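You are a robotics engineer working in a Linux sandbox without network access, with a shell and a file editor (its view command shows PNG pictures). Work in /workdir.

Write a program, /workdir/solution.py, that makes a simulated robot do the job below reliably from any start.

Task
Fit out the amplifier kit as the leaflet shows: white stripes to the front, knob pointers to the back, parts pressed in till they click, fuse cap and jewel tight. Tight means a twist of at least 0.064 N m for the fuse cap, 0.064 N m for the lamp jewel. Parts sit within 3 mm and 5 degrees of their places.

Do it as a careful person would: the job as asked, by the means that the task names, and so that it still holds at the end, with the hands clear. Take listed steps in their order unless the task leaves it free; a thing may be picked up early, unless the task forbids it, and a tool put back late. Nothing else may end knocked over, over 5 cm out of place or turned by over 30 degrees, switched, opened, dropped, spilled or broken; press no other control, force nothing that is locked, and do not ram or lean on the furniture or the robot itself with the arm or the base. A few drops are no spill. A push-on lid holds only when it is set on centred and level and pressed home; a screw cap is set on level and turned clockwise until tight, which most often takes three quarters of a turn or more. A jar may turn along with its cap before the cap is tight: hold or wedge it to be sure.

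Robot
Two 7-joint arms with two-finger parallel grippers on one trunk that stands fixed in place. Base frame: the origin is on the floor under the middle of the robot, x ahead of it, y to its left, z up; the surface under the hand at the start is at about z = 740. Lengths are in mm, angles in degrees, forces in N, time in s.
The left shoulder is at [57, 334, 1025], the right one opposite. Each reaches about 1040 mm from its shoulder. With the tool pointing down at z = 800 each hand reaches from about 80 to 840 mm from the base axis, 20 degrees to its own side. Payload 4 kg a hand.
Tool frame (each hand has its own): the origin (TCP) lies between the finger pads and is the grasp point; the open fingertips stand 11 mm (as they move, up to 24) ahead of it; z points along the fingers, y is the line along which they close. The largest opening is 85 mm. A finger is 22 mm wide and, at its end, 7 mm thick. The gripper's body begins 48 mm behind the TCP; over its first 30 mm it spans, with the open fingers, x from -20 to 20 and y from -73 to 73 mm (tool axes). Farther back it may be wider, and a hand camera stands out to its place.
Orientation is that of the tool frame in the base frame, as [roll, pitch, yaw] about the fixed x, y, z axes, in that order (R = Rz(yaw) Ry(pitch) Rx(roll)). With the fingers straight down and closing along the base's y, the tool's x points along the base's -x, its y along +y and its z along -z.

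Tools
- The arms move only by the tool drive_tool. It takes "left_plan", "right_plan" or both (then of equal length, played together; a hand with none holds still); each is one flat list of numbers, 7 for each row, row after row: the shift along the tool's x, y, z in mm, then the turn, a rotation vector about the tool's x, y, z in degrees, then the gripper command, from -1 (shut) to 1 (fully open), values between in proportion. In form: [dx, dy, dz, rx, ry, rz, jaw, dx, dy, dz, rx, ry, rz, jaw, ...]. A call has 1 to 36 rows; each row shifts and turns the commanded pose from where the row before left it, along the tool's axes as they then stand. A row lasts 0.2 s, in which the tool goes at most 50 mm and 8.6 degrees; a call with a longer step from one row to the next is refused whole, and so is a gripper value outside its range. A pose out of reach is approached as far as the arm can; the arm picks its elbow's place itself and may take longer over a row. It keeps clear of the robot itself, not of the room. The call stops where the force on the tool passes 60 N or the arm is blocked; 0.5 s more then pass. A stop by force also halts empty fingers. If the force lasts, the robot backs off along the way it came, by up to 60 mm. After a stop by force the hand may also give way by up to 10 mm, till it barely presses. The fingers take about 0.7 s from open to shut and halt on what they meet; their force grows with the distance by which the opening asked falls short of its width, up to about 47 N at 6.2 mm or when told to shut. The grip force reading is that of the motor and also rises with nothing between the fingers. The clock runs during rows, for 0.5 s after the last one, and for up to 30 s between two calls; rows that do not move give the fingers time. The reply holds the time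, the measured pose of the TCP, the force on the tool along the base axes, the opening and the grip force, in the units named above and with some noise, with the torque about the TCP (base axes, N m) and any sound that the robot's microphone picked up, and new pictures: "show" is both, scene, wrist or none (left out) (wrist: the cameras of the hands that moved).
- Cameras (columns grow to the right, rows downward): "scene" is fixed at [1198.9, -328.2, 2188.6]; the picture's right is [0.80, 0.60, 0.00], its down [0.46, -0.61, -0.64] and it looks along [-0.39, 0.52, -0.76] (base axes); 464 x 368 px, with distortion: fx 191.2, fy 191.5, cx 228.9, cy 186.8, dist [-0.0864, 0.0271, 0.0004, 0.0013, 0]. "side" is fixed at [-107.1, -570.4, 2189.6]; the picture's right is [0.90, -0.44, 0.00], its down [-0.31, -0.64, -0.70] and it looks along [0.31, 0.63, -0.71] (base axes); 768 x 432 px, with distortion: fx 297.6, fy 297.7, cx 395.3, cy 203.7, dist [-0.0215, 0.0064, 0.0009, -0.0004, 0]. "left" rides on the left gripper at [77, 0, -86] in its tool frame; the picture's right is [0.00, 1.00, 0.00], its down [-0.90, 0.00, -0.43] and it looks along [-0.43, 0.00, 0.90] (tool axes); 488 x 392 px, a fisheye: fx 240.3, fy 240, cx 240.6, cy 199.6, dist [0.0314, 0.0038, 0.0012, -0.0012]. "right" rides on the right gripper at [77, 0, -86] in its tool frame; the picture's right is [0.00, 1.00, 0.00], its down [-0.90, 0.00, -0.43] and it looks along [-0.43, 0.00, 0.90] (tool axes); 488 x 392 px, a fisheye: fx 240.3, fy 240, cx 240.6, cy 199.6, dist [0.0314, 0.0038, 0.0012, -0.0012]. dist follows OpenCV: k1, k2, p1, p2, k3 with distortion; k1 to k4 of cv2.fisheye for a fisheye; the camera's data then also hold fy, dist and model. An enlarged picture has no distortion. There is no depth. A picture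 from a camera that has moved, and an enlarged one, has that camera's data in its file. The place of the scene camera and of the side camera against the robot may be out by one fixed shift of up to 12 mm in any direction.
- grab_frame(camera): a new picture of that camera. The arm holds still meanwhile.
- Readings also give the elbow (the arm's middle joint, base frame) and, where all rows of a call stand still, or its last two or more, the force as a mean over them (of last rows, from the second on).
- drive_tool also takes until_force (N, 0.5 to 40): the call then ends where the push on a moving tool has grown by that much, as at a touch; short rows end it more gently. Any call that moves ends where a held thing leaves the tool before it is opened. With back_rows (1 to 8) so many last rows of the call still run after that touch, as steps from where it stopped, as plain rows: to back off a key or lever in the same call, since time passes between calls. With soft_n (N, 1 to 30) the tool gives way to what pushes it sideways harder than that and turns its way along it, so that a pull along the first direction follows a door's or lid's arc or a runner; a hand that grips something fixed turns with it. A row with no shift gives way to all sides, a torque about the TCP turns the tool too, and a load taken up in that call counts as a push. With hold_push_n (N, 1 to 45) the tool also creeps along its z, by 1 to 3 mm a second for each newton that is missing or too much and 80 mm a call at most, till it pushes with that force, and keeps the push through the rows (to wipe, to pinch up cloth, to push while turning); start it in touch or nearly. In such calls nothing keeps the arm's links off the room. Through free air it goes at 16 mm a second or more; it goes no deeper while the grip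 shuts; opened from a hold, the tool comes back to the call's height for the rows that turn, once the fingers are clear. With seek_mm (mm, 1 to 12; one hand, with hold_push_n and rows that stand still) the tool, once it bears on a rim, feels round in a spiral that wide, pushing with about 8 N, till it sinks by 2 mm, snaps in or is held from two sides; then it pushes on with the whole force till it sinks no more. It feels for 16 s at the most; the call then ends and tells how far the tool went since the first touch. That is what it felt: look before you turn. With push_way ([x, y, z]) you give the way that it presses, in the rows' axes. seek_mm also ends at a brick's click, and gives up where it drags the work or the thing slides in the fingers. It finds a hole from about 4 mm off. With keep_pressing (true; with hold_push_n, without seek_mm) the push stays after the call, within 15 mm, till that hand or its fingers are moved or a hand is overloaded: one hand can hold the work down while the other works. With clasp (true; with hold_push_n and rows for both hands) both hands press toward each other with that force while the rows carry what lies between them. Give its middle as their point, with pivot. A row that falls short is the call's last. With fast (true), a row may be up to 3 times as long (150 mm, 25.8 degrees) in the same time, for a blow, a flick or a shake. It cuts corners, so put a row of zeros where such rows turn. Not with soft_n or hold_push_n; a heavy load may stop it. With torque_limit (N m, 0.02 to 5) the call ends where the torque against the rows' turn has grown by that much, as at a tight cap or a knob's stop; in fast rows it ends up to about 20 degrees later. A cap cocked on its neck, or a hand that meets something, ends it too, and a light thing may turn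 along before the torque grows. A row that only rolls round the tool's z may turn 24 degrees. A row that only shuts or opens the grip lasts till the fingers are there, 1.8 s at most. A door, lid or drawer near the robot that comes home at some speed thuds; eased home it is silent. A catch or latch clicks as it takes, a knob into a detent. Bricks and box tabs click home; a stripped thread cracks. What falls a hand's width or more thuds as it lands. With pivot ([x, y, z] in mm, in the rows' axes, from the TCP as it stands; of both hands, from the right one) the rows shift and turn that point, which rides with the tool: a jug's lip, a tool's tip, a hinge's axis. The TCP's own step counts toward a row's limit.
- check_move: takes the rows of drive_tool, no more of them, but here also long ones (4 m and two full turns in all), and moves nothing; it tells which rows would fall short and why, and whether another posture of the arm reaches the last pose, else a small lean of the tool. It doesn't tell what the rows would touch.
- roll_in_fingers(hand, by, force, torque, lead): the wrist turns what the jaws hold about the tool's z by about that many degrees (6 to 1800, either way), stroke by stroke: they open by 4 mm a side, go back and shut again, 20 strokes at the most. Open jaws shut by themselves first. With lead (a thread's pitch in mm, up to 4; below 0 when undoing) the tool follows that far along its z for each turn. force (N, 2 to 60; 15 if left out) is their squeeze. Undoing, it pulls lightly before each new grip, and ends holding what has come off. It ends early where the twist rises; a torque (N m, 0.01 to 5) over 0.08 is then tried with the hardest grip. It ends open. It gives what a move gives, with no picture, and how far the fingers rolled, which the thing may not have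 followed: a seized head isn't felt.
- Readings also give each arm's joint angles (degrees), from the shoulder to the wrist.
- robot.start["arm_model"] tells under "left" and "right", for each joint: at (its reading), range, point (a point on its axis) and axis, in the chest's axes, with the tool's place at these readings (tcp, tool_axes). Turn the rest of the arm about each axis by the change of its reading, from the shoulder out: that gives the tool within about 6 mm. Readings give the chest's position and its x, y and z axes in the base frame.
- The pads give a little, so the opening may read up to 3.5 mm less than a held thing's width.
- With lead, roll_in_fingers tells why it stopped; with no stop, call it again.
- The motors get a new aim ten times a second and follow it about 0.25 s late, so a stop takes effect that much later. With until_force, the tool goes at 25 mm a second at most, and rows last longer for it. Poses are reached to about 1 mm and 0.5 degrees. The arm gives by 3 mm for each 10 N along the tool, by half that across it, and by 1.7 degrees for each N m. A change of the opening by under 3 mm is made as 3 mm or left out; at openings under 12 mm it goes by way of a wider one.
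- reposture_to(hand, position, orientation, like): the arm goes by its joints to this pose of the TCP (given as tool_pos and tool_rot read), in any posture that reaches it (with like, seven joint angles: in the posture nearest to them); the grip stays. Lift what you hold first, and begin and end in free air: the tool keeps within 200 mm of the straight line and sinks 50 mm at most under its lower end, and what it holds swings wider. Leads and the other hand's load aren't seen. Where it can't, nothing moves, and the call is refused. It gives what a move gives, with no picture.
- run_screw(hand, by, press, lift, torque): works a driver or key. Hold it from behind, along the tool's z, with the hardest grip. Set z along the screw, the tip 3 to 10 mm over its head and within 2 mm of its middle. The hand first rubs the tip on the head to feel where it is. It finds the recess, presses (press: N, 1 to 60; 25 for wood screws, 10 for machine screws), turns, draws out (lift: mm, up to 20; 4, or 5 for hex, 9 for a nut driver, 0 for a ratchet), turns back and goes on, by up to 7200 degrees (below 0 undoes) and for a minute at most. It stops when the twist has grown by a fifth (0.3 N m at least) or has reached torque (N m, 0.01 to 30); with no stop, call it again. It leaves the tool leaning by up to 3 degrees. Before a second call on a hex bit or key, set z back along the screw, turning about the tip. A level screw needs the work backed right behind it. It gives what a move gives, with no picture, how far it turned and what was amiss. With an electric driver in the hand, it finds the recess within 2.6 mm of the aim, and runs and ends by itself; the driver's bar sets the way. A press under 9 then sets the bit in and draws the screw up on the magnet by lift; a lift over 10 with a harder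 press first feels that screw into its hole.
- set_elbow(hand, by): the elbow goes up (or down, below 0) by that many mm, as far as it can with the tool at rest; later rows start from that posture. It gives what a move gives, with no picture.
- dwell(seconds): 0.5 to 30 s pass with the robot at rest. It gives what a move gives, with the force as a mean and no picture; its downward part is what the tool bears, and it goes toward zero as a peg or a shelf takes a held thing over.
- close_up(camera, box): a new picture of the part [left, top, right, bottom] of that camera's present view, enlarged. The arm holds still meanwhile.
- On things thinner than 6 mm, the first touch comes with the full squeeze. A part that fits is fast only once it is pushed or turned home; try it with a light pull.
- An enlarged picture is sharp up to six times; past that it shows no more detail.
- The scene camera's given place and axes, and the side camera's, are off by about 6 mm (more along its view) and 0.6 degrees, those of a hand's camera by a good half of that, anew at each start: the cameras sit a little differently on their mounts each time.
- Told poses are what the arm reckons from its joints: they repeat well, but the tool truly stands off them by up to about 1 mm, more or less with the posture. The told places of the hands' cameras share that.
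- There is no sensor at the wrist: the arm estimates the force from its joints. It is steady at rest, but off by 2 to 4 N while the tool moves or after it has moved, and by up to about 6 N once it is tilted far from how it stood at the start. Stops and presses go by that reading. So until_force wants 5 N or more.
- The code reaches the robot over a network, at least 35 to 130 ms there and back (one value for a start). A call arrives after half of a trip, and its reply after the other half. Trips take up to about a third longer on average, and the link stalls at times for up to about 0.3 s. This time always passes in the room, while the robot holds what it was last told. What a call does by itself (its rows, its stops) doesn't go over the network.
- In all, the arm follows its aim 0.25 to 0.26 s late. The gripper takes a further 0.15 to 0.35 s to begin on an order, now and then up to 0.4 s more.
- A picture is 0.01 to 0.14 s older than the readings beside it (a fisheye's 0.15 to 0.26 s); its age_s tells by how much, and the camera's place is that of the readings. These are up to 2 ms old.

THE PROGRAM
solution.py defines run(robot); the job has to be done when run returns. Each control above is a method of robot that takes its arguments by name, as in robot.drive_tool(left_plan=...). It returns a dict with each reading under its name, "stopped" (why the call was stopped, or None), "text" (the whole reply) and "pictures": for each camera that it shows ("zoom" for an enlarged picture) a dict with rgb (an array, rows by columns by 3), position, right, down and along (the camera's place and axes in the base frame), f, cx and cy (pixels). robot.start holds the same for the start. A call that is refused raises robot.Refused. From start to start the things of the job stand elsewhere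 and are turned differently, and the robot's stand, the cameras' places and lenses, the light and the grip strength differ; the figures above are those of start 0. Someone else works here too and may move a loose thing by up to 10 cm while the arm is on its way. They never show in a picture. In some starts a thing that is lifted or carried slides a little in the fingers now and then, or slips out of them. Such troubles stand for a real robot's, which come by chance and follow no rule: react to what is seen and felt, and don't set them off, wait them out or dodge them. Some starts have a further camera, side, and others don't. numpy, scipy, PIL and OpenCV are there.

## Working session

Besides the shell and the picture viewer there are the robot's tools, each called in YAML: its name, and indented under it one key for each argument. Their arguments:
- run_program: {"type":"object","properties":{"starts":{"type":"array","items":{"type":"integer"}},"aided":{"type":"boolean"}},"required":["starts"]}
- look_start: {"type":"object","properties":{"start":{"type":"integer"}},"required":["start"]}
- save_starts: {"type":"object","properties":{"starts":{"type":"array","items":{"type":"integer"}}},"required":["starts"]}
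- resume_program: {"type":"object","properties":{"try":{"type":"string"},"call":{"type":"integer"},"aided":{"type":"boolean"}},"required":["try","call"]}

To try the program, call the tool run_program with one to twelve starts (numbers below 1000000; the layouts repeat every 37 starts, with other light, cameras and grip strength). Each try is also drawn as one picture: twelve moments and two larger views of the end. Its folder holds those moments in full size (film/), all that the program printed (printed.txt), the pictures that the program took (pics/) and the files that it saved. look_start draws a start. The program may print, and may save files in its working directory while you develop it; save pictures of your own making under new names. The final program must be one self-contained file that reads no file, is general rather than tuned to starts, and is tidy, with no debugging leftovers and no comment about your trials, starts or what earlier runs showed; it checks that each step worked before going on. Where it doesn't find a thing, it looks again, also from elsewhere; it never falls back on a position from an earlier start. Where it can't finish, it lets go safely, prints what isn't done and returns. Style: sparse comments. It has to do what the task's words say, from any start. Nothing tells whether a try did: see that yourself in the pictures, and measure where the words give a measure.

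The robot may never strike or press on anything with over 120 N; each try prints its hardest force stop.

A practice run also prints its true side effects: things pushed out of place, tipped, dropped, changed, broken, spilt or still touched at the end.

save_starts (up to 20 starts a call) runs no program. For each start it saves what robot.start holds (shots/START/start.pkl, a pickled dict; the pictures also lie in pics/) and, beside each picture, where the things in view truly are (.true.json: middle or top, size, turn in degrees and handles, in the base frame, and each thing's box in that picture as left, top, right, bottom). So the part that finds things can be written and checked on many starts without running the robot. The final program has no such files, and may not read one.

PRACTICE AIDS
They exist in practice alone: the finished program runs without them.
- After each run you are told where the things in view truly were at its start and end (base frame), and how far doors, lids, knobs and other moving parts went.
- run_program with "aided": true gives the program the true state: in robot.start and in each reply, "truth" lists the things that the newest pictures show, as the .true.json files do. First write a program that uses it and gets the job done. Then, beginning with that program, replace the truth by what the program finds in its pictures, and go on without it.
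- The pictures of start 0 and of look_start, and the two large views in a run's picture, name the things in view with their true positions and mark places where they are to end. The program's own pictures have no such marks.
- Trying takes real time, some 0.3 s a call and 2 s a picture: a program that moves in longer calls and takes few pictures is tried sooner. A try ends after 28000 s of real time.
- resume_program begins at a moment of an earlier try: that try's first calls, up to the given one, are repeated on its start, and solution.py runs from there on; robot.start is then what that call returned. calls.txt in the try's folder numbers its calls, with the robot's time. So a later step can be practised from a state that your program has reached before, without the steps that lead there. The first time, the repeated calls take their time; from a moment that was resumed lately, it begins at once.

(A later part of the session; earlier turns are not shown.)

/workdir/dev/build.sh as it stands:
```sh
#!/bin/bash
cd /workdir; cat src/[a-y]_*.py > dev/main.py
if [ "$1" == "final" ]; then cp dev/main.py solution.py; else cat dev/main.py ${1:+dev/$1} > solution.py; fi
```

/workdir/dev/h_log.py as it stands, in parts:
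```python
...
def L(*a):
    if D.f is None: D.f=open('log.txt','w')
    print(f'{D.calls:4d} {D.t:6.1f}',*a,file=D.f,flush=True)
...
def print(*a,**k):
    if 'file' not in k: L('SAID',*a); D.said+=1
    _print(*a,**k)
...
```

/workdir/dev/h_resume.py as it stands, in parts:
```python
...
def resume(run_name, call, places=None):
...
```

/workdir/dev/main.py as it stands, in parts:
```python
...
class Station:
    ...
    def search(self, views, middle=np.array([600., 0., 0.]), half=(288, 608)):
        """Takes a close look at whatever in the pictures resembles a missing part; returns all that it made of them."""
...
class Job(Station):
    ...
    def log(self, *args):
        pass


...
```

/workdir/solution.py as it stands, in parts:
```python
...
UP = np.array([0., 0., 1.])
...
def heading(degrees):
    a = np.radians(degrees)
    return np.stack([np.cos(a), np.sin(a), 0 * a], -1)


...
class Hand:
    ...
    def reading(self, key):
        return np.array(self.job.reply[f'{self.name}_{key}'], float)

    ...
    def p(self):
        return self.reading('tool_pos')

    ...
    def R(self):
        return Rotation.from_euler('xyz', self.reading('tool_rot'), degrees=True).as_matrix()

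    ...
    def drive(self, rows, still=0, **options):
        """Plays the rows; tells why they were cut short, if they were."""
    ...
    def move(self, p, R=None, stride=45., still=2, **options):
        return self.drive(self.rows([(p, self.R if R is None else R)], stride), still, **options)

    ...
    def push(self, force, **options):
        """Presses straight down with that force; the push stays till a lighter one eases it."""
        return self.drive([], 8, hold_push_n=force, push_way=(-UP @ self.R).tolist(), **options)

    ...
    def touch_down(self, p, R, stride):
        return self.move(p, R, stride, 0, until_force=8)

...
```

```bash
cd /workdir; f=runs/035_start5/log.txt; n=$(grep -n -m1 "SAID jewel" $f | cut -d: -f1); sed -n "$((n-16)),$((n+50))p" $f | cut -c1-160 | grep -v stroke
```

```text
 921 1798.8 DONE ('cap', -162, -70)
 921 1798.8 LEG jewel [ 584. -426.  756.] R [24.   15.64 22.29] spin 305.0 cost 21 ('jewel', 162, -70) 2229
 928 1812.0   reach jewel 1.20 moved [-0.5 -1.2  0. ] no truth
 931 1817.2   took w 23.6
 935 1823.7   aim [-0.11  0.4 ] fresh 1 no truth
 938 1829.0    drive until=8 [ 646.4 -137.2  832.4] F [-0.5 -0.6  1.1] w 23.6  the force on the tool changed by as much as w
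 939 1846.4    drive hold_=10 seek_=3 [ 645.9 -138.3  828.5] F [-5.6 -7.6  9.1] w 23.6  
 940 1848.6    drive hold_=4 [ 645.9 -138.2  828.6] F [-3.6 -6.9  3.1] w 23.6  
 940 1848.6   set_in False off [-0.1 -0.7  0.2]
 941 1851.1    drive [ 640.4 -144.8  829.6] F [ 1.7 -0.9 -0.6] w 23.6  the arm was blocked; the commanded pose is no
 941 1851.1 SAID jewel: the right hand was stopped: stopped in row 7 (right hand): the arm was blocked; the commanded pose is now the measured one
 941 1851.1 RECOVER
 943 1855.0    drive [ 629.1 -157.2  830.9] F [-0.3 -4.  -3.8] w 23.6  the arm was blocked; the commanded pose is no
 944 1857.5    drive [ 618.2 -168.5  833.4] F [ 1.  -3.5 -8.8] w 23.6  the arm was blocked; the commanded pose is no
 945 1858.8    drive until=8 [ 618.3 -168.5  833.4] F [-1.7 -3.4 -0.4] w 23.6  the force on the tool changed by as much as w
 954 1875.3  chassis False Frame(origin=array([513.88, -20.  ,   0.  ]), yaw=np.float64(-17.163289945331602))
1001 1938.7  chassis True Frame(origin=array([497.34, -35.67,   0.  ]), yaw=np.float64(-24.110776463381146))
1008 1950.9  examine jewel 0.00->0.60 [ 613.5 -165.8  813.9] [0.2  0.05 0.98] no truth
1008 1950.9 LEG jewel [ 614. -166.  814.] R [ 0.   8.5 10. ] spin 30.0 cost 6 ('jewel', 162, -70) 2405
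1011 1957.0   reach jewel 0.24 moved [ 0.2 -1.8  0. ] no truth
1011 1957.0 SAID jewel: it is not where it was
1011 1957.0 RECOVER
1017 1963.8  chassis True Frame(origin=array([497.34, -35.67,   0.  ]), yaw=np.float64(-24.110776463381146))
1023 1971.4  examine jewel 0.00->0.64 [ 613.8 -165.2  813.9] [0.2  0.05 0.98] no truth
1023 1971.4 LEG jewel [ 614. -165.  814.] R [-4.    7.75 10.  ] spin 50.0 cost 10 ('jewel', 162, -70) 2423
1026 1976.3   reach jewel 0.26 moved [ 2.  -2.2  0. ] no truth
1026 1976.3 SAID jewel: it is not where it was
1026 1976.3 RECOVER
1032 1982.8  chassis True Frame(origin=array([497.34, -35.67,   0.  ]), yaw=np.float64(-24.110776463381146))
1038 1990.0  examine jewel 0.00->0.60 [ 613.8 -165.2  813.9] [0.2  0.05 0.98] no truth
1038 1990.0 LEG jewel [ 614. -165.  814.] R [-12.     6.35  10.  ] spin 15.0 cost 10 ('jewel', 162, -70) 2440
1041 1996.3   reach jewel 0.39 moved [1.8 0.5 0. ] no truth
1041 1996.3 SAID jewel: it is not where it was
1041 1996.3 RECOVER
1047 2002.8  chassis True Frame(origin=array([497.34, -35.67,   0.  ]), yaw=np.float64(-24.110776463381146))
1053 2011.3  examine jewel 0.00->0.53 [ 612.6 -165.2  813.9] [0.2  0.05 0.98] no truth
1059 2017.0  search ['jewel'] 2
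1065 2023.0  examine jewel 0.65->0.73 [ 616.8 -164.5  806. ] [0. 0. 1.] no truth
1071 2028.6  examine jewel 0.34->0.15 [ 579.  -292.6  758. ] [ 1.   -0.01  0.  ] no truth
1112 2078.1  search ['jewel'] 12
1120 2109.2  examine jewel 0.70->0.25 [345.3 607.2 752. ] [-0.84 -0.54  0.  ] no truth
1129 2129.8  examine jewel 0.58->0.75 [ 616.7 -165.   806. ] [0. 0. 1.] no truth
1139 2156.7  examine jewel 0.53->0.57 [354.2 596.5 752. ] [-0.01  1.    0.  ] no truth
1146 2170.9  examine jewel 0.43->0.42 [778.8 302.2 756.2] [ 0.01 -0.92  0.39] no truth
1154 2190.3  examine jewel 0.37->0.25 [431.7 640.2 752. ] [-0.66  0.75  0.  ] no truth
1154 2190.3 SCREW ('jewel', 162, -70)
1160 2203.8   reach jewel 0.82 moved [ 0.  -0.2  0. ] no truth
1244 2360.8 DONE ('jewel', 162, -70)
1244 2360.8 LEG knob [ 614. -338.  755.] R [ 0.  9. 13.] spin 340.0 cost 8 ('knob', -90, -66) 2890
1248 2367.0   reach knob 1.24 moved [-0.2  0.5  0. ] no truth
```

```bash
cd /workdir; f=runs/035_start5/log.txt; sed -n "69,166p" $f | cut -c1-135 | grep -v -E "hold_=4|hold_=5|  aim|took"
```

```text
 187  352.5 RECOVER
 192  359.2   hold w 36.9 was err [ 0.4  0.1 -6.8] tilt 1/0 dyaw -1 | turned -0.6
 195  364.2    drive until=8 [669.1 313.7 836.9] F [0.2 0.1 1.8] w 36.9  the force on the tool changed by as much as w
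 196  369.7    drive hold_=10 seek_=3 [665.5 312.3 826.1] F [ 0.9 -0.3 -0.3] w 36.9  it sank and bears again, or is held from two 
 197  371.9   set_in True off [-3.9 -1.9  6.8]
 205  382.6  chassis True Frame(origin=array([513.88, -20.  ,   0.  ]), yaw=np.float64(-17.163289945331602))
 211  391.4  mark output None 2 err [ 3.5  1.1 -0.2] tilt 0/0 dyaw 2 
 211  391.4 LEG output [669. 313. 795.] L [ 0. 20. 70.] spin 20.0 cost 2 ('output', 0, 64) 421
 214  394.8   reach output 1.15 moved [-1.5 -1.   0. ] err [ 2.   0.1 -0.2] tilt 0/0 dyaw 2
 221  407.9   hold w 36.5 was err [ 0.6 -0.  -1.7] tilt 0/0 dyaw 6 | turned 0.0
 225  413.9    drive until=8 [534.   40.7 873.6] F [-0.2  0.1  0.8] w 36.5  the force on the tool changed by as much as w
 225  413.9   set_in True off [-0.8  0.2  2.9]
 226  413.9   hold w 36.5 was err [ 0.1 -0.9 -0.1] tilt 0/0 dyaw 6 | turned 0.0
 227  416.3    drive hold_=25 [533.7  40.9 872.4] F [-7.5  4.8 24.1] w 36.5 snap 
 233  425.0  mark output (0, 64) 1 err [-0.2  0.1  0. ] tilt 0/0 dyaw -0 wanted 6.0
 233  425.0 RESEAT ('output', 0, 64) True
 236  427.8   reach output 1.00 moved [ 1.2 -1.5  0. ] err [ 1.  -1.4  0. ] tilt 0/0 dyaw -0
 240  435.8    drive [533.2  40.2 875. ] F [-0.5  0.   0. ] w 36.9 pop 
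 240  435.8   pull [ 0.4 -0.6  4.1] [-0.5  0.   0. ] 1.3
 241  437.4   pull [ 0.4 -0.8  7.3] [ 0.7 -0.8 -1.3] 1.3
 245  441.3   hold w 36.9 was err [ 0.1 -0.3 -0. ] tilt 0/0 dyaw 0 | turned 0.0
 249  447.4    drive until=8 [533.6  40.2 872.3] F [-2.9  0.9  2. ] w 36.9  the force on the tool changed by as much as w
 249  447.4   set_in True off [-0.9  0.5  1.8]
 250  447.4   hold w 36.9 was err [ 0.8 -0.  -0. ] tilt 0/0 dyaw 0 | turned 0.0
 251  449.7    drive hold_=25 [532.8  40.5 870.8] F [-9.9  6.  24.4] w 36.9 snap 
 257  458.4  mark output (0, 64) 1 err [-0.2  0.1  0. ] tilt 0/0 dyaw -0 wanted -0.0
 257  458.4 DONE ('output', 0, 64)
 257  458.4 LEG output [661. 248. 795.] L [ 0. 20. 70.] spin 330.0 cost 3 ('output', 72, 64) 494
 261  468.1   reach output 1.03 moved [-2.2  1.5  0. ] err [-0.3  1.1 -0.2] tilt 0/0 dyaw 2
 269  486.7   hold w 36.5 was err [  0.1  -0.5 -18.2] tilt 1/0 dyaw 3 | turned 0.0
 273  491.5    drive until=8 [601.8  18.9 890.1] F [-0.6  0.3  0.4] w 36.5  the force on the tool changed by as much as w
 274  501.1    drive hold_=10 seek_=3 [598.2  20.9 890.5] F [ 1.8 -0.3  2.5] w 36.5  it sank and bears again, or is held from two 
 275  503.3   set_in False off [-0.9  1.1 19.8]
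 278  506.3   hold w 36.5 was err [  0.   -0.3 -18.6] tilt 1/0 dyaw 3 | turned 0.0
 282  511.1    drive until=8 [601.6  18.7 890.2] F [-1.4  1.6  0.5] w 36.5  the force on the tool changed by as much as w
 283  528.3    drive hold_=10 seek_=6 [598.2  20.4 890. ] F [11.5  0.   3.7] w 36.5  
 284  530.5   set_in False off [-1.1  1.6 19.6]
 287  533.7   hold w 36.5 was err [  1.8   0.4 -21.9] tilt 3/0 dyaw 4 | turned 0.0
 290  537.1    drive until=8 [601.8  17.7 905.4] F [-0.4  0.8  1.8] w 36.5  the force on the tool changed by as much as w
 291  538.5    drive until=8 [602.1  17.5 905.5] F [-0.1  0.6  1.8] w 36.5  the force on the tool changed by as much as w
 292  542.6    drive hold_=10 seek_=10 [600.7  17.9 893.9] F [ 0.8 -0.1  1.1] w 36.5  it sank and bears again, or is held from two 
 294  561.8    drive hold_=10 seek_=10 [601.8  20.3 893.2] F [-4.6 -2.5  7.1] w 36.5  
 295  564.0   set_in False off [-2.2  0.6 22.5]
 297  567.0 SAID output: it does not go in
 297  567.0 RECOVER
 303  579.0   hold w 36.5 was err [ -0.7   0.6 -22.3] tilt 1/0 dyaw 3 | turned 0.0
 305  582.6    drive until=8 [659.2 249.3 840.6] F [0.6 0.3 1.5] w 36.5  the force on the tool changed by as much as w
 306  584.0    drive until=8 [659.2 249.3 840.6] F [0.  0.5 1.7] w 36.5  the force on the tool changed by as much as w
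 307  601.1    drive hold_=10 seek_=3 [656.7 247.6 840.4] F [2.4 0.7 6.5] w 36.5  
 308  603.4   set_in False off [-2.2 -1.8 21.9]
 311  606.3   hold w 36.5 was err [ -0.1   1.5 -22.2] tilt 1/0 dyaw 3 | turned 0.0
 313  609.5    drive until=8 [659.5 249.1 851.5] F [ 0.  -0.4  1.4] w 36.5  the force on the tool changed by as much as w
 314  610.9    drive until=8 [659.5 249.  851.5] F [-0.4 -0.7  1.1] w 36.5  the force on the tool changed by as much as w
 315  617.7    drive hold_=10 seek_=6 [654.4 252.9 840.6] F [-0.6 -0.8  0.8] w 36.5  it sank and bears again, or is held from two 
 317  636.9    drive hold_=10 seek_=6 [653.7 245.9 840.7] F [ 3.1 -1.1  7.8] w 36.5  
 318  639.1   set_in False off [-7.2 -3.3 21.8]
 321  642.1   hold w 36.5 was err [  0.4   1.2 -21.3] tilt 1/0 dyaw 4 | turned 0.0
 323  645.3    drive until=8 [660.  249.4 851.4] F [-0.6  0.   1.7] w 36.5  the force on the tool changed by as much as w
 324  646.6    drive until=8 [659.9 249.4 851.4] F [-0.5 -0.1  1.3] w 36.5  the force on the tool changed by as much as w
 325  655.9    drive hold_=10 seek_=10 [654.5 252.7 840.4] F [-0.4  0.5 -0.6] w 36.5  it sank and bears again, or is held from two 
 327  674.9    drive hold_=10 seek_=10 [654.4 246.3 840.6] F [ 5.  -0.5  6.9] w 36.5  
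 328  677.1   set_in False off [-6.9 -3.  21.8]
 334  687.7    drive until=8 [399.5 314.8 834. ] F [-0.7 -0.1  1.9] w 36.5  the force on the tool changed by as much as w
 344  701.1  chassis True Frame(origin=array([513.88, -20.  ,   0.  ]), yaw=np.float64(-17.163289945331602))
 353  719.8  examine output 0.00->0.08 [407.  315.2 810.2] [-0. -0.  1.] no truth
 361  740.8  search ['output'] 2
 368  755.6  examine output 1.12->1.06 [448.5 245.2 758.5] [ 0.57 -0.82  0.  ] err [ 0.5  0.2 -0.5] tilt 90/90
 368  755.6 LEG output [448. 245. 758.] R [-48.     5.55  55.  ] spin 180.0 cost 23 stop [661. 248. 746.] [0. 0. 1.] 929
 373  767.9   reach output 1.75 moved [-1.  1.  0.] err [-0.5  1.2 -0.5] tilt 90/90
 375  774.2 SAID output: the fingers met something on the way down
 375  774.2 RECOVER
 385  794.4  board block True Frame(origin=array([602.4, 324. ,   0. ]), yaw=np.float64(77.45000000255209))
 392  807.3  examine output 0.00->1.05 [448.  245.4 758.5] [ 0.58 -0.81  0.  ] err [-0.   0.4 -0.5] tilt 90/90
 392  807.3 LEG output [448. 245. 758.] R [54.    5.55 82.  ] spin 5.0 cost 25 stop [652. 245. 746.] [0. 0. 1.] 971
 398  821.8   reach output 1.75 moved [-0.5  1.2  0. ] err [-0.5  1.7 -0.5] tilt 90/90
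 407  841.1    drive until=8 [638.3 244.4 837.3] F [-2.7  0.4  2. ] w 36.9  the force on the tool changed by as much as w
 407  841.1   set_in True off [ 0.1  0.2 -0.6]
```

```bash
cd /workdir/dev; cat > t41.py <<'EOF'
import re,sys,glob,numpy as np
def nums(s): return np.array([float(x) for x in re.findall(r'-?\d+\.?\d*',s)])
for d in sorted(glob.glob('/workdir/runs/03[045]_start*')):
    out=[]; n=0; name=None; seen=False
    for l in open(d+'/log.txt'):
        if 'LEG' in l or 'RESEAT' in l: name=re.search(r"(LEG |RESEAT \(')(\w\w)",l)[2]; n+=1; seen=False
        if ' aim ' in l and 'err' in l and not seen:
            e=nums(l.split('err')[1]); seen=True
            if abs(e[:3]).max()>3: out.append(f"{name}{e[:3].round().astype(int).tolist()}t{e[3]:.0f}".replace(' ',''))
        if 'left the tool' in l and 'SAID' in l or 'slipped out' in l: out.append(name+':OUT')
    print(d[14:],n,*out)
EOF
python t41.py
```

```text
030_start18 22 sh[1,0,4]t0
030_start22 24 fu[-4,0,2]t0
030_start25 23
030_start30 21 sh:OUT sh[0,0,5]t0
030_start31 24
030_start4 29
030_start6 33 sh:OUT
030_start7 26
034_start0 19 pr[-1,0,-3]t0
034_start13 30 ou[-1,1,-6]t0 sh:OUT sh:OUT
034_start15 23
034_start20 27
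034_start23 25
034_start35 23 ca[4,0,-2]t0 pr[-4,0,-2]t0
034_start4 28 pr[0,0,-4]t0 sh:OUT sh[-1,0,4]t0
034_start6 24 pr[3,0,0]t0
035_start1 27
035_start13 39 ou:OUT ou[-1,0,-8]t0 ou:OUT ca[-2,0,-14]t1 ca[1,0,-14]t1
035_start14 45 sh:OUT sh[1,0,-9]t1 fu[-3,0,2]t1
035_start19 27
035_start2 35 ou[-1,-1,3]t2
035_start20 34
035_start5 34 ou[1,0,-7]t1 ou[0,0,-18]t1 pr[-1,-1,-6]t1 sh:OUT
035_start9 26
```

```bash
cd /workdir; f=runs/035_start13/log.txt; n=$(grep -n -m1 "SAID output: it does not" $f | cut -d: -f1); sed -n "$((n-26)),$((n+40))p" $f | cut -c1-135 | grep -v -E "hold_=4|hold_=5|  aim|took"
```

```text
 287  515.1   reach output 1.18 moved [-2.2 -2.2  0. ] err [ 0.9 -1.3 -0.5] tilt 90/90
 297  539.2    drive until=8 [530.5 151.3 818. ] F [-5.4  1.3 -2.5] w 36.4  the force on the tool changed by as much as w
 297  539.2   set_in True off [ 0.4  0.7 -1.4]
 314  570.4  mark output None 4 err [-1.  -0.3 -0.2] tilt 0/0 dyaw -0 
 314  570.4 LEG output [544. 150. 795.] L [ 0. 20. 70.] spin 330.0 cost 3 ('output', 72, 64) 585
 317  573.8   reach output 1.14 moved [-0.2 -0.8  0. ] err [-1.3 -1.  -0.2] tilt 0/0 dyaw -0
 324  589.6   hold w 36.4 was err [-0.7 -0.3 -8.4] tilt 0/0 dyaw 3 | turned 0.0
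 328  595.4    drive until=8 [611.5   1.4 880.9] F [-1.   0.   0.2] w 36.4  the force on the tool changed by as much as w
 329  612.5    drive hold_=10 seek_=3 [605.8   3.  880.8] F [ 0.1 -1.1  9.7] w 36.4  
 330  614.7   set_in False off [-0.2 -0.6 11. ]
 333  617.9   hold w 36.4 was err [-0.7 -0.1 -8.6] tilt 0/1 dyaw 3 | turned 0.0
 337  623.5    drive until=8 [611.4   0.9 880.8] F [-0.2  1.   0.4] w 36.4  the force on the tool changed by as much as w
 338  640.7    drive hold_=10 seek_=6 [612.5   2.4 880.8] F [-6.3 -6.   7.3] w 36.4  
 339  642.9   set_in False off [ 0.5  0.1 10. ]
 342  646.1   hold w 36.4 was err [-1.4  0.3 -9.2] tilt 1/0 dyaw 2 | turned 0.0
 346  651.6    drive until=8 [612.7   1.7 881.4] F [-0.5  1.1  1.9] w 36.4  the force on the tool changed by as much as w
 347  668.8    drive hold_=10 seek_=10 [610.1   2.2 881. ] F [ 5.1 -1.3  5.6] w 36.4  
 348  671.0   set_in False off [-0.3  0.1 10.1]
 350  674.2 SAID output: it does not go in
 350  674.2 RECOVER
 355  683.7   hold w 36.4 was err [-1.  -0.2 -8.5] tilt 1/0 dyaw 3 | turned 0.0
 358  689.0    drive until=8 [543.4 149.4 827.6] F [ 1.4 -0.4  1.6] w 36.4  the force on the tool changed by as much as w
 359  706.2    drive hold_=10 seek_=3 [542.3 151.2 827.5] F [ 1.3 -2.1 10.3] w 36.4  
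 360  708.4   set_in False off [-1.5  1.9  8.9]
 363  711.5   hold w 36.4 was err [-1.  -0.5 -8.9] tilt 1/0 dyaw 3 | turned 0.0
 366  716.1    drive until=8 [544.3 149.6 838.1] F [-1.1  0.7  0.9] w 36.4  the force on the tool changed by as much as w
 367  721.9    drive hold_=10 seek_=6 [539.7 149.1 827.9] F [0.  1.1 1.6] w 36.4  it sank and bears again, or is held from two 
 369  741.1    drive hold_=10 seek_=6 [547.2 147.5 827.6] F [-2.3  3.   6.3] w 36.4  
 370  743.3   set_in False off [ 3.4 -0.6  9. ]
 373  746.5   hold w 36.4 was err [ -0.9   0.  -13.3] tilt 0/0 dyaw 3 | turned 0.0
 375  750.0    drive until=8 [543.2 149.5 843.3] F [0.1 0.  0.6] w 36.4  the force on the tool changed by as much as w
 376  751.3    drive until=8 [543.4 149.4 843.3] F [-0.3 -0.5  0. ] w 36.4  the force on the tool changed by as much as w
 377  755.9    drive hold_=10 seek_=10 [546.4 149.3 832.3] F [ 0.7 -1.2  0.5] w 36.4  it sank and bears again, or is held from two 
 379  775.1    drive hold_=10 seek_=10 [545.2 141.9 832.3] F [3.8 1.4 4.7] w 36.4  
 380  777.3   set_in False off [ 1.9 -7.4 13.7]
 386  787.8    drive until=8 [399.9 315.7 830.3] F [-0.8 -0.8  2.7] w 36.4  the force on the tool changed by as much as w
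 396  801.4  chassis True Frame(origin=array([532.6, -56. ,   0. ]), yaw=np.float64(-6.72258211762765))
 405  820.5  examine output 0.00->0.09 [412.8 325.5 806.5] [-0.  0.  1.] no truth
 413  841.8  search ['output'] 2
 419  848.2  examine output 1.31->1.49 [457.  379.7 758.5] [0.66 0.75 0.  ] err [-0.   0.7 -0.5] tilt 90/90
 419  848.2 LEG output [457. 380. 758.] L [-72.     8.33  70.  ] spin 180.0 cost 19 stop [544. 282. 746.] [0. 0. 1.] 982
 422  857.2   reach output 1.74 moved [-0.2 -1.   0. ] err [-0.3 -0.3 -0.5] tilt 90/90
 431  877.3    drive until=8 [545.2 295.7 834.8] F [-5.3  1.2  3.1] w 36.7  the force on the tool changed by as much as w
 432  894.6    drive hold_=10 seek_=3 [546.1 299.4 834.3] F [-7.3 -0.6  8.3] w 36.4  
 433  896.9   set_in False off [ 1.8  4.4 14.7]
 438  905.0    drive until=8 [545.  295.4 834.6] F [-6.2  0.9  1.6] w 36.4  the force on the tool changed by as much as w
 439  923.0    drive hold_=10 seek_=6 [551.9 294.9 832.2] F [-5.7  3.2 10.9] w 36.4  
 440  925.2   set_in False off [ 6.6 -0.7 12.3]
 444  932.1    drive until=8 [545.2 295.7 834.6] F [-6.1  1.2  1.2] w 36.4  the force on the tool changed by as much as w
 445  949.3    drive hold_=10 seek_=10 [555.7 292.6 828.1] F [-4.9  1.1  1. ] w 36.4  
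```

```bash
cd /workdir; grep -n -m3 "LEG shield" runs/035_start14/log.txt | cut -c1-120; for d in runs/03[045]_start*; do awk -v d=$d '/LEG|RESEAT/{s=($0~/shield/)} s&&/until=8/{l=$0; gsub(/[\[\]]/," ",l); split(l,a," "); if(a[7]>891&&a[7]<901){print substr(d,6),substr($0,1,90); getline; print "     next:",substr($0,13,100)}}' $d/log.txt; done | head -24; f=runs/035_start14/log.txt; n=$(grep -n -m1 "LEG shield" $f | cut -d: -f1); sed -n "$((n+3)),$((n+32))p" $f | cut -c1-90 | grep -E "until|snap|pop|mark|aim"
```

```text
204: 532  912.4 LEG shield [ 597. -420.  786.] R [ 0. 20. 64.] spin 0.0 cost 0 ('shield', -90, -4) 987
265: 658 1120.2 LEG shield [ 659. -285.  786.] R [ 0. 20. 64.] spin 325.0 cost 0 ('shield', -90, -4) 1256
276: 695 1195.3 LEG shield [ 661. -351.  786.] R [ 0. 20. 64.] spin 325.0 cost 0 ('shield', -90, -4) 1320
034_start4  422  802.6    drive until=8 [512.   13.7 896.5] F [-0.3  0.1 -0.3] w 36.4  the force on t
     next:    drive until=8 [511.8  14.1 896.5] F [ 0.  -0.1 -0.5] w 36.4  the force on the tool changed by as 
034_start4  495  975.1    drive until=8 [507.9 -46.  896.5] F [-0.2 -1.8  1.5] w 36.4  the force on t
     next:    drive until=8 [509.1 -45.3 896.6] F [-0.3 -1.   1.8] w 36.4  the force on the tool changed by as 
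034_start4  517 1030.6    drive until=8 [ 504.9 -106.   896.6] F [-0.7 -1.6 -1. ] w 36.9  the force o
     next:    drive until=8 [ 505.2 -106.5  878.5] F [-1.5 -1.2  1.3] w 36.9  the force on the tool changed by 
035_start14  707 1225.1    drive until=8 [523.4  72.8 896.7] F [0.5 1.  3.1] w 35.6  the force on the 
     next:    drive until=8 [523.3  73.1 896.7] F [0.7 1.1 3.1] w 35.6  the force on the tool changed by as muc
035_start14 1189 2042.5    drive until=8 [528.4 -47.3 896.3] F [ 0.7 -1.1  2.3] w 36.7  the force on t
     next:    drive until=8 [528.2 -47.3 896.3] F [ 1.7 -0.5  1.8] w 36.7  the force on the tool changed by as 
 546  944.4   aim [-0.43  0.01] fresh 2 err [-1.2 -0.4 -0.5] tilt 0/0
 549  951.5    drive until=8 [522.8  72.7 878.9] F [2.5 0.3 2.7] w 36.7  the force on the 
 551  954.2    drive until=8 [524.   72.3 878.9] F [-0.8 -0.1  2. ] w 36.7  the force on t
 553  957.0    drive until=8 [523.   71.  878.8] F [1.3 1.4 3.8] w 36.7  the force on the 
 555  959.9    drive until=8 [522.5  72.3 878.8] F [1.3 0.7 1.6] w 36.7  the force on the 
 557  962.7    drive until=8 [523.   73.  878.6] F [ 0.7 -1.2  0.9] w 36.7  the force on t
 559  965.4    drive until=8 [523.6  73.8 878.9] F [ 1.6 -0.3  2.4] w 36.7  the force on t
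 561  968.2    drive until=8 [522.9  73.  878.7] F [ 0.4 -0.6  2.3] w 36.7  the force on t
 563  971.0    drive until=8 [522.6  73.2 879.1] F [0.9 0.6 2.1] w 36.7 pop the force on t
 564  972.2    drive [520.6  71.6 882.4] F [ 1.7  0.7 -0.9] w 36.7 snap 
 565  973.8    drive until=8 [520.8  71.9 878.6] F [1.8 0.5 1.3] w 36.7  the force on the 
 567  976.5    drive until=8 [521.6  71.3 878.4] F [-0.1  2.5  1.8] w 36.4  the force on t
 569  979.3    drive until=8 [521.6  72.3 878.5] F [-0.6  0.5  0.6] w 36.4  the force on t
 571  983.1    drive until=8 [523.9  72.2 865.4] F [0.3 1.3 2.1] w 36.4  the force on the 
 583 1007.0    drive until=8 [ 598.  -419.8  814.3] F [ 0.9 -0.1  3.3] w 36.4  the force o
 597 1032.9  mark preamp (-90, -4) 1 err [ 0.1  0.5 -0.2] tilt 0/0 dyaw -0 wanted 1.1
 605 1045.5    drive [524.5  72.1 871.4] F [ 1.2 -1.5  0.4] w 26.8 pop 
```

```bash
cd /workdir; cat > dev/x_a.py <<'EOF'

_peck=Hand.peck
def peck(h,p,R,depth):
    _peck(h,p,R,depth)
    c=h.p.copy(); L('CENTRE',c-p)
    def rd():
        return np.r_[h.reading('wrist_force'),h.reading('wrist_torque'),Rotation.from_matrix(h.R@R.T).as_rotvec(degrees=True),h.p-c]
    rows=[]
    for r,a in [(1.3,a) for a in range(0,360,45)]+[(0.9,a) for a in range(20,360,90)]+[(2.7,a) for a in range(0,360,90)]:
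        up=38 if r>2 else 19
        h.move(np.r_[h.p[:2],c[2]+up],R,6)
        aim=c+r*heading(float(a))
        h.move(aim+up*UP,R); free=rd()
        h.touch_down(aim-3*UP,R,2.5); h.drive([],3); t=rd(); out=[free,t]
        if r<2 and h.p[2]>c[2]+5:
            for f in (10,22): h.push(f); out.append(rd())
            h.push(4)
        L('EXP',r,a,'at',t[9:]); rows.append((r,a,out))
        for o in out[1:]: L('      dF',(o-free)[:3],'dM',(o-free)[3:6],'rot',(o-free)[6:9],'p',o[9:])
        pickle.dump(rows,open('rows.pkl','wb'))
    h.move(np.r_[h.p[:2],c[2]+100],R,6)
    raise SystemExit
Hand.peck=peck
resume('035_start14',532,lambda place: place[0]=='shield')
EOF
dev/build.sh h_log.py; cat dev/h_resume.py dev/x_a.py >> solution.py; python -c "import solution"; sed -n '530,534p' runs/035_start14/calls.txt | cut -c1-100
```

```text
530 910.0 s check_move
531 912.4 s drive_tool
532 912.5 s close_up
533 913.4 s check_move
534 921.1 s drive_tool
```

resume_program:
  try: "035_start14"
  call: 532
  aided: true

```text
start 14: the program ran to its end; ended at 1156 s after 141 calls; force stops 0; side effects: none; picture: runs/036_start14/film.png
truly, at the start (base frame, mm): amplifier chassis middle [533.0, -17.0, 799.0], turned -87.0 degrees; output valve middle [676.0, 381.0, 795.0], turned -70.0 degrees; output valve middle [693.0, 145.0, 758.0], turned -1.0 degrees; rectifier valve middle [676.0, 315.0, 797.0], turned -40.0 degrees; plug-in capacitor middle [610.0, 381.0, 782.0], turned -105.0 degrees; plug-in capacitor middle [610.0, 249.0, 782.0], turned -60.0 degrees; preamp valve middle [610.0, 315.0, 781.0], turned -140.0 degrees; preamp valve middle [544.0, 381.0, 781.0], turned -80.0 degrees; preamp valve middle [491.0, 417.0, 754.0], turned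 179.0 degrees; preamp valve middle [486.0, 251.0, 754.0], turned -29.0 degrees; valve shield middle [660.0, -286.0, 786.0], turned -88.0 degrees; valve shield middle [662.0, -351.0, 786.0], turned -88.0 degrees; valve shield middle [665.0, -417.0, 786.0], turned -88.0 degrees; valve shield middle [599.0, -420.0, 786.0], turned -88.0 degrees; control knob middle [596.0, -284.0, 755.0], turned -63.0 degrees; control knob middle [607.0, -326.0, 755.0], turned -128.0 degrees
truly, at the end (base frame, mm): amplifier chassis middle [533.0, -17.0, 799.0], turned -87.0 degrees; mains fuse middle [528.0, -291.0, 762.0], turned -88.0 degrees; output valve middle [597.0, -14.0, 847.0], turned -85.0 degrees; output valve middle [600.0, -86.0, 847.0], turned -87.0 degrees; rectifier valve middle [593.0, 58.0, 850.0], turned -87.0 degrees; plug-in capacitor middle [533.0, -178.0, 835.0], turned -88.0 degrees; plug-in capacitor middle [517.0, 142.0, 835.0], turned -87.0 degrees; preamp valve middle [525.0, 72.0, 834.0], turned -87.0 degrees; preamp valve middle [527.0, 12.0, 834.0], turned -87.0 degrees; preamp valve middle [533.0, -107.0, 834.0], turned -87.0 degrees; preamp valve middle [530.0, -48.0, 834.0], turned -88.0 degrees; valve shield middle [660.0, -286.0, 786.0], turned -88.0 degrees; valve shield middle [662.0, -351.0, 786.0], turned -88.0 degrees; valve shield middle [665.0, -417.0, 786.0], turned -88.0 degrees; valve shield middle [599.0, -420.0, 786.0], turned -82.0 degrees; control knob middle [596.0, -284.0, 755.0], turned -63.0 degrees
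               ~~~^^^^^^^^^^^
  File "solution.py", line 1739, in set_in
    hand.peck(p, R, depth)
    ~~~~~~~~~^^^^^^^^^^^^^
  File "solution.py", line 2049, in peck
    raise SystemExit
SystemExit
```

```bash
cd /workdir; grep -v -E "hold_=|until=8 .*w 3[0-9.]+  the force" runs/036_start14/log.txt | cut -c13-170 | head -70; grep -c until runs/036_start14/log.txt
```

```text
LEG shield [ 597. -420.  786.] R [ 0. 20. 64.] spin 0.0 cost 0 ('shield', -90, -4) 823
  reach shield 1.65 moved [ 1.2 -0.2  0. ] err [-0.6 -0.1  0. ] tilt 0/0
  took w 36.7
  aim [-0.3 -0. ] fresh 2 err [-1.7 -0.5 -0.3] tilt 0/0
CENTRE [ 1.85 -0.44  1.5 ]
EXP 1.3 0 at [ 1.8  0.1 13.7]
      dF [-1.3  0.5 -0.4] dM [ 0.03 -0.24  0.14] rot [0. 0. 0.] p [ 1.8  0.1 13.7]
      dF [-0.5  0.6  7.5] dM [-0.16 -0.01  0.1 ] rot [-0.21  0.09  0.  ] p [ 1.8  0.3 13.6]
      dF [-2.2 -1.4 19. ] dM [-0.45  0.16  0.09] rot [-0.4  -0.02 -0.1 ] p [ 2.6  0.8 13.3]
EXP 1.3 45 at [ 1.2  1.  -0.2]
      dF [-0.8 -3.1  5.4] dM [ 0.02  0.12 -0.01] rot [-0.18 -0.41  0.  ] p [ 1.2  1.  -0.2]
EXP 1.3 90 at [ 0.3  0.9 13.7]
      dF [-2.  -2.2 -0.5] dM [ 0.24 -0.36  0.12] rot [0. 0. 0.] p [ 0.3  0.9 13.7]
      dF [-3.7 -4.3  8. ] dM [ 0.08 -0.38  0.08] rot [-0.18 -0.31 -0.1 ] p [ 0.   1.2 13.6]
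      dF [-5.9 -6.6 20. ] dM [-0.22 -0.4   0.03] rot [-0.47 -0.63 -0.2 ] p [-0.4  1.8 13.4]
EXP 1.3 135 at [-0.8  0.6 13.6]
      dF [1.6 1.2 2.3] dM [-0.16  0.07  0.  ] rot [ 0.01 -0.1  -0.  ] p [-0.8  0.6 13.6]
      dF [ 0.1 -0.1  8.1] dM [-0.23  0.08 -0.01] rot [ 0.01 -0.2  -0.  ] p [-0.9  0.6 13.6]
      dF [-3.  -3.9 21.6] dM [-0.34  0.14 -0.04] rot [ 0.03 -0.5  -0.1 ] p [-1.2  0.6 13.5]
EXP 1.3 180 at [-1.   0.7 13.5]
      dF [ 0.8  1.4 -1. ] dM [-0.18  0.17  0.12] rot [-0.39 -0.22  0.  ] p [-1.   0.7 13.5]
      dF [-1.3 -1.   7.9] dM [-0.24  0.2   0.12] rot [-0.48 -0.43  0.  ] p [-0.9  0.5 13.5]
      dF [-3.6 -3.6 18.1] dM [-0.35  0.2   0.1 ] rot [-0.46 -0.73 -0.1 ] p [-1.2  0.5 13.4]
EXP 1.3 225 at [-0.7 -0.5 13.4]
      dF [-3.2 -0.4  1.7] dM [ 0.01 -0.53 -0.03] rot [0. 0. 0.] p [-0.7 -0.5 13.4]
      dF [-5.1 -2.3  9.1] dM [-0.08 -0.52 -0.05] rot [ 0.01 -0.1  -0.  ] p [-0.9 -0.5 13.4]
      dF [-6.5 -5.7 21. ] dM [-0.26 -0.33 -0.08] rot [ 0.1  -0.09 -0.2 ] p [-0.9 -0.5 13.4]
EXP 1.3 270 at [ 0.3 -1.5 13.2]
      dF [-0.7 -0.4  0. ] dM [ 0.05 -0.21  0.04] rot [-0.1  -0.01  0.  ] p [ 0.3 -1.5 13.2]
      dF [-2.3 -2.5  8.5] dM [ 0.05 -0.16  0.04] rot [ 0.01 -0.1   0.  ] p [ 0.1 -1.5 13.2]
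      dF [-4.  -5.1 20.4] dM [-0.08 -0.06  0.08] rot [ 0.11 -0.09 -0.1 ] p [ 0.2 -1.5 13.1]
EXP 1.3 315 at [ 1.4 -0.4 -0.2]
      dF [-0.2  2.3  6.5] dM [-0.23  0.    0.17] rot [ 0.01 -0.1   0.  ] p [ 1.4 -0.4 -0.2]
EXP 0.9 20 at [ 1.   0.1 -0.4]
      dF [-1.5 -0.2  0.6] dM [-0.06 -0.22  0.02] rot [ 0.39  0.12 -0.  ] p [ 1.   0.1 -0.4]
EXP 0.9 110 at [ 0.6  0.5 -0.3]
      dF [-0.7 -1.   4.3] dM [-0.29 -0.15 -0.05] rot [ 0.33 -0.48 -0.1 ] p [ 0.6  0.5 -0.3]
EXP 0.9 200 at [-0.4 -0.7 13.5]
      dF [-1.8 -0.8 -0.8] dM [ 0.17 -0.19  0.08] rot [0. 0. 0.] p [-0.4 -0.7 13.5]
      dF [-4.  -3.   7.7] dM [ 0.13 -0.2   0.06] rot [ 0.01 -0.2  -0.1 ] p [-0.6 -0.6 13.5]
      dF [-6.6 -5.8 19.5] dM [ 0.04 -0.18  0.04] rot [ 0.13 -0.49 -0.1 ] p [-0.9 -0.6 13.4]
EXP 0.9 290 at [ 0.7  0.2 -0.3]
      dF [ 0.6 -1.2  5.1] dM [0.12 0.14 0.05] rot [ 0.11 -0.09 -0.  ] p [ 0.7  0.2 -0.3]
EXP 2.7 0 at [ 2.7  0.3 13.2]
      dF [-0.5  0.6 -0.1] dM [-0.19  0.1   0.04] rot [-0.1  -0.01  0.  ] p [ 2.7  0.3 13.2]
EXP 2.7 90 at [-0.5  2.1 13.1]
      dF [ 1.2 -0.1  0.9] dM [0.06 0.12 0.06] rot [-0.29 -0.22 -0.1 ] p [-0.5  2.1 13.1]
EXP 2.7 180 at [-2.7  0.1 31.7]
      dF [0.5 1.6 2.9] dM [-0.21  0.07 -0.01] rot [0. 0. 0.] p [-2.7  0.1 31.7]
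EXP 2.7 270 at [-0.6 -2.2 13.2]
      dF [-2.1 -0.1  1.6] dM [ 0.08 -0.27  0.04] rot [ 0.   0.  -0.1] p [-0.6 -2.2 13.2]
  set_in True off [ 0.3 -0.3 -0.4]
Traceback (most recent call last):
tion.py", line 1998, in run
n(Proxy(robot))
~^^^^^^^^^^^^^^
tion.py", line 1869, in run
()
^^
tion.py", line 1534, in work
ance(place)
~~~~^^^^^^^
tion.py", line 1921, in w
views); r=f(*a,**k); g(r,D.views[n:],*a,**k); return r
          ~^^^^^^^^
tion.py", line 1563, in advance
ch(self.bench.target(place))
~~^^^^^^^^^^^^^^^^^^^^^^^^^^
tion.py", line 1935, in w
); return f(*a,**k)
25
```

```bash
cd /workdir; f=runs/035_start2/log.txt; n=$(grep -n -m1 "SAID capacitor" $f | cut -d: -f1); sed -n "$((n-26)),$((n+12))p" $f | cut -c1-135 | grep -v -E "hold_=4|hold_=5|took"; echo; f=runs/035_start14/log.txt; n=$(grep -n -m1 "SAID cap:" $f | cut -d: -f1); sed -n "$((n-30)),$((n+22))p" $f | cut -c1-135 | grep -v -E "hold_=4|hold_=5|took"
```

```text
 305  500.6    drive until=8 [642.5 439.  819.4] F [-1.6 -0.4  2. ] w 32.4  the force on the tool changed by as much as w
 306  507.5    drive hold_=10 seek_=3 [639.1 440.4 809.8] F [-0.5  1.3  0.4] w 32.4  it sank and bears again, or is held from two 
 307  509.7   set_in True off [-2.2  1.5  1.8]
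 328  547.4  mark capacitor None 5 err [1.3 1.4 0.5] tilt 0/0 dyaw 0 
 328  547.4 LEG capacitor [644. 422. 782.] L [ 8. 20. 55.] spin 345.0 cost 3 ('capacitor', 160, -8) 570
 331  551.2   reach capacitor 1.21 moved [-2. -1.  0.] err [-0.7  0.4  0.5] tilt 0/0 dyaw 0
 338  567.0   hold w 32.4 was no truth | turned 0.0
 339  567.0   aim [-0.28  0.06] fresh 2 no truth
 341  570.0    drive until=8 [ 583.8 -132.1  897.4] F [0.9 1.9 1. ] w 32.4  the force on the tool changed by as much as w
 342  572.3    drive until=8 [ 584.7 -132.6  887.1] F [0.2 1.3 1.3] w 32.4  the force on the tool changed by as much as w
 343  589.5    drive hold_=10 seek_=3 [ 583.8 -133.3  886.8] F [3.5 2.8 5.8] w 32.4  
 344  591.6   set_in False off [ 0.2 -0.9 31.2]
 347  594.4   hold w 32.4 was no truth | turned 0.0
 348  594.4   aim [-0.3   0.06] fresh 2 no truth
 350  597.4    drive until=8 [ 584.4 -132.1  898.9] F [-0.5  1.9  0.4] w 32.4  the force on the tool changed by as much as w
 351  598.8    drive until=8 [ 584.2 -132.   898.9] F [-1.2  1.6  0. ] w 32.4  the force on the tool changed by as much as w
 351  598.8   set_in False off [-0.1  0.1 43.2]
 353  600.0   hold w 32.4 was no truth | turned 0.0
 354  600.0   aim [-0.23 -0.18] fresh 2 no truth
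 356  602.9    drive until=8 [ 584.9 -132.5  898.9] F [-1.2  1.5  1.2] w 32.4  the force on the tool changed by as much as w
 357  604.3    drive until=8 [ 584.7 -132.4  898.9] F [-0.7  1.4  0.6] w 32.4  the force on the tool changed by as much as w
 357  604.3   set_in False off [ 0.4 -0.  43.2]
 358  605.5 SAID capacitor: it does not go in
 358  605.5 RECOVER
 363  615.1   hold w 32.4 was no truth | turned 0.0
 365  618.0    drive until=8 [643.9 421.3 843.9] F [-0.1  1.  -0.8] w 32.4  the force on the tool changed by as much as w
 366  619.4    drive until=8 [644.  421.3 843.9] F [-0.2  1.7 -1.2] w 32.4  the force on the tool changed by as much as w
 366  619.4   set_in False off [ 0.2 -0.2 40.5]
 368  620.8   hold w 32.4 was no truth | turned 0.0
 370  623.7    drive until=8 [644.7 421.3 843.8] F [0.9 0.7 0. ] w 32.4  the force on the tool changed by as much as w
 371  625.1    drive until=8 [644.9 421.3 843.6] F [1.  1.9 0.2] w 32.4  the force on the tool changed by as much as w
 371  625.1   set_in False off [ 1.3 -0.2 40.2]
 374  627.7   hold w 32.4 was no truth | turned 0.0
 376  630.6    drive until=8 [643.5 421.2 843.8] F [-0.3  1.9 -0.8] w 32.4  the force on the tool changed by as much as w
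 377  632.0    drive until=8 [643.7 421.2 843.8] F [-0.6  1.3 -1.3] w 32.4  the force on the tool changed by as much as w

1340 2317.7 DONE ('shield', 90, -4)
1340 2317.7 LEG fuse [ 526. -290.  762.] R [36.   10.63 35.51] spin 325.0 cost 25 ('fuse', -162, -70) 2899
1343 2325.6   reach fuse 0.47 moved [-1.   0.8  0. ] err [-2.6  2.   0. ] tilt 0/0
1350 2340.3   aim [-0.04 -0.23] fresh 2 err [-3.1 -0.2  1.7] tilt 1/0
1353 2345.0    drive until=8 [443.5 142.2 858.1] F [2.6 2.6 4. ] w 5.9  the force on the tool changed by as much as w
1354 2352.7    drive hold_=10 seek_=3 [447.7 139.7 841.9] F [-1.2  0.9  2.5] w 5.9  it sank and bears again, or is held from two 
1356 2363.2    drive hold_=10 seek_=3 [446.7 138.9 841.8] F [0.2 2.7 2.4] w 5.9  it sank and bears again, or is held from two 
1357 2365.4   set_in True off [ 4.  -1.4  0. ]
1359 2368.1 DONE ('fuse', -162, -70)
1359 2368.1 LEG cap [ 530. -378.  764.] R [ 0. 15. 27.] spin 330.0 cost 1 ('cap', -162, -70) 2978
1362 2376.3   reach cap 0.99 moved [ 0.2 -0.2  0. ] no truth
1369 2392.1   aim [ 0.07 -0.26] fresh 1 no truth
1372 2397.5    drive until=8 [451.3 140.  847.8] F [0.4 2.3 2.5] w 22.9  the force on the tool changed by as much as w
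1373 2414.7    drive hold_=10 seek_=3 [449.2 143.4 847.6] F [-1.9 -2.9 10.1] w 22.9  
1374 2416.8   set_in False off [-2.1  3.5 12. ]
1376 2419.0   aim [-0.07 -0.31] fresh 1 no truth
1379 2424.3    drive until=8 [451.9 140.1 847.8] F [ 2.  -0.3  3.6] w 22.9  the force on the tool changed by as much as w
1380 2441.4    drive hold_=10 seek_=6 [450.4 134.  847.4] F [ 6.   0.4 10.5] w 22.9  
1381 2443.6   set_in False off [-2.2 -5.6 11.9]
1384 2446.9   aim [-0.02 -0.14] fresh 1 no truth
1387 2452.5    drive until=8 [452.  140.5 847.5] F [ 1.  -0.2  2.3] w 22.9  the force on the tool changed by as much as w
1388 2469.6    drive hold_=10 seek_=10 [450.7 134.4 847.6] F [4.3 1.2 9.6] w 22.9  
1389 2471.8   set_in False off [-2.8 -5.1 11.8]
1391 2475.1 SAID cap: it does not go in
1391 2475.1 RECOVER
1398 2489.9    drive until=8 [ 530.6 -378.4  781.6] F [-1.2  2.1  1.7] w 22.9  the force on the tool changed by as much as w
1398 2489.9   set_in True off [ 0.2 -0.1 -1. ]
1408 2503.9  chassis True Frame(origin=array([530.9, -17.4,   0. ]), yaw=np.float64(-86.77054620632278))
1418 2526.5  examine cap 0.00->1.31 [ 530.1 -378.   763.7] [0. 0. 1.] no truth
1418 2526.5 LEG cap [ 530. -378.  764.] R [ 0. 15. 27.] spin 285.0 cost 1 ('cap', -162, -70) 3226
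1421 2531.6   reach cap 1.22 moved [ 0.5 -0.2  0. ] no truth
1429 2549.3   aim [ 0.22 -0.09] fresh 1 no truth
1432 2554.8    drive until=8 [451.9 140.  847.8] F [1.2 2.3 1.3] w 22.3  the force on the tool changed by as much as w
1433 2572.0    drive hold_=10 seek_=3 [453.7 139.5 835. ] F [0.6 0.4 2.1] w 22.3  it sank and bears again, or is held from two 
1434 2574.2   set_in True off [ 1.1 -0.8  0.3]
1436 2577.1 SCREW ('cap', -162, -70)
1442 2592.6   reach cap 0.93 moved [ 0.5 -0.2  0. ] no truth
1450 2608.7 stroke cap 0.0 120.0 -4.0 2 -0.0
1456 2621.0 stroke cap 120.0 120.0 -4.0 2 0.04
1462 2633.1 stroke cap 240.0 120.0 -4.0 2 0.11
1468 2645.2 stroke cap 360.0 120.0 -4.0 2 -0.05
1474 2657.5 stroke cap 480.0 120.0 -4.0 2 -0.06
1480 2669.8 stroke cap 600.0 120.0 -4.0 2 -0.01
1486 2682.5 stroke cap 720.0 120.0 -4.0 2 -0.02
```

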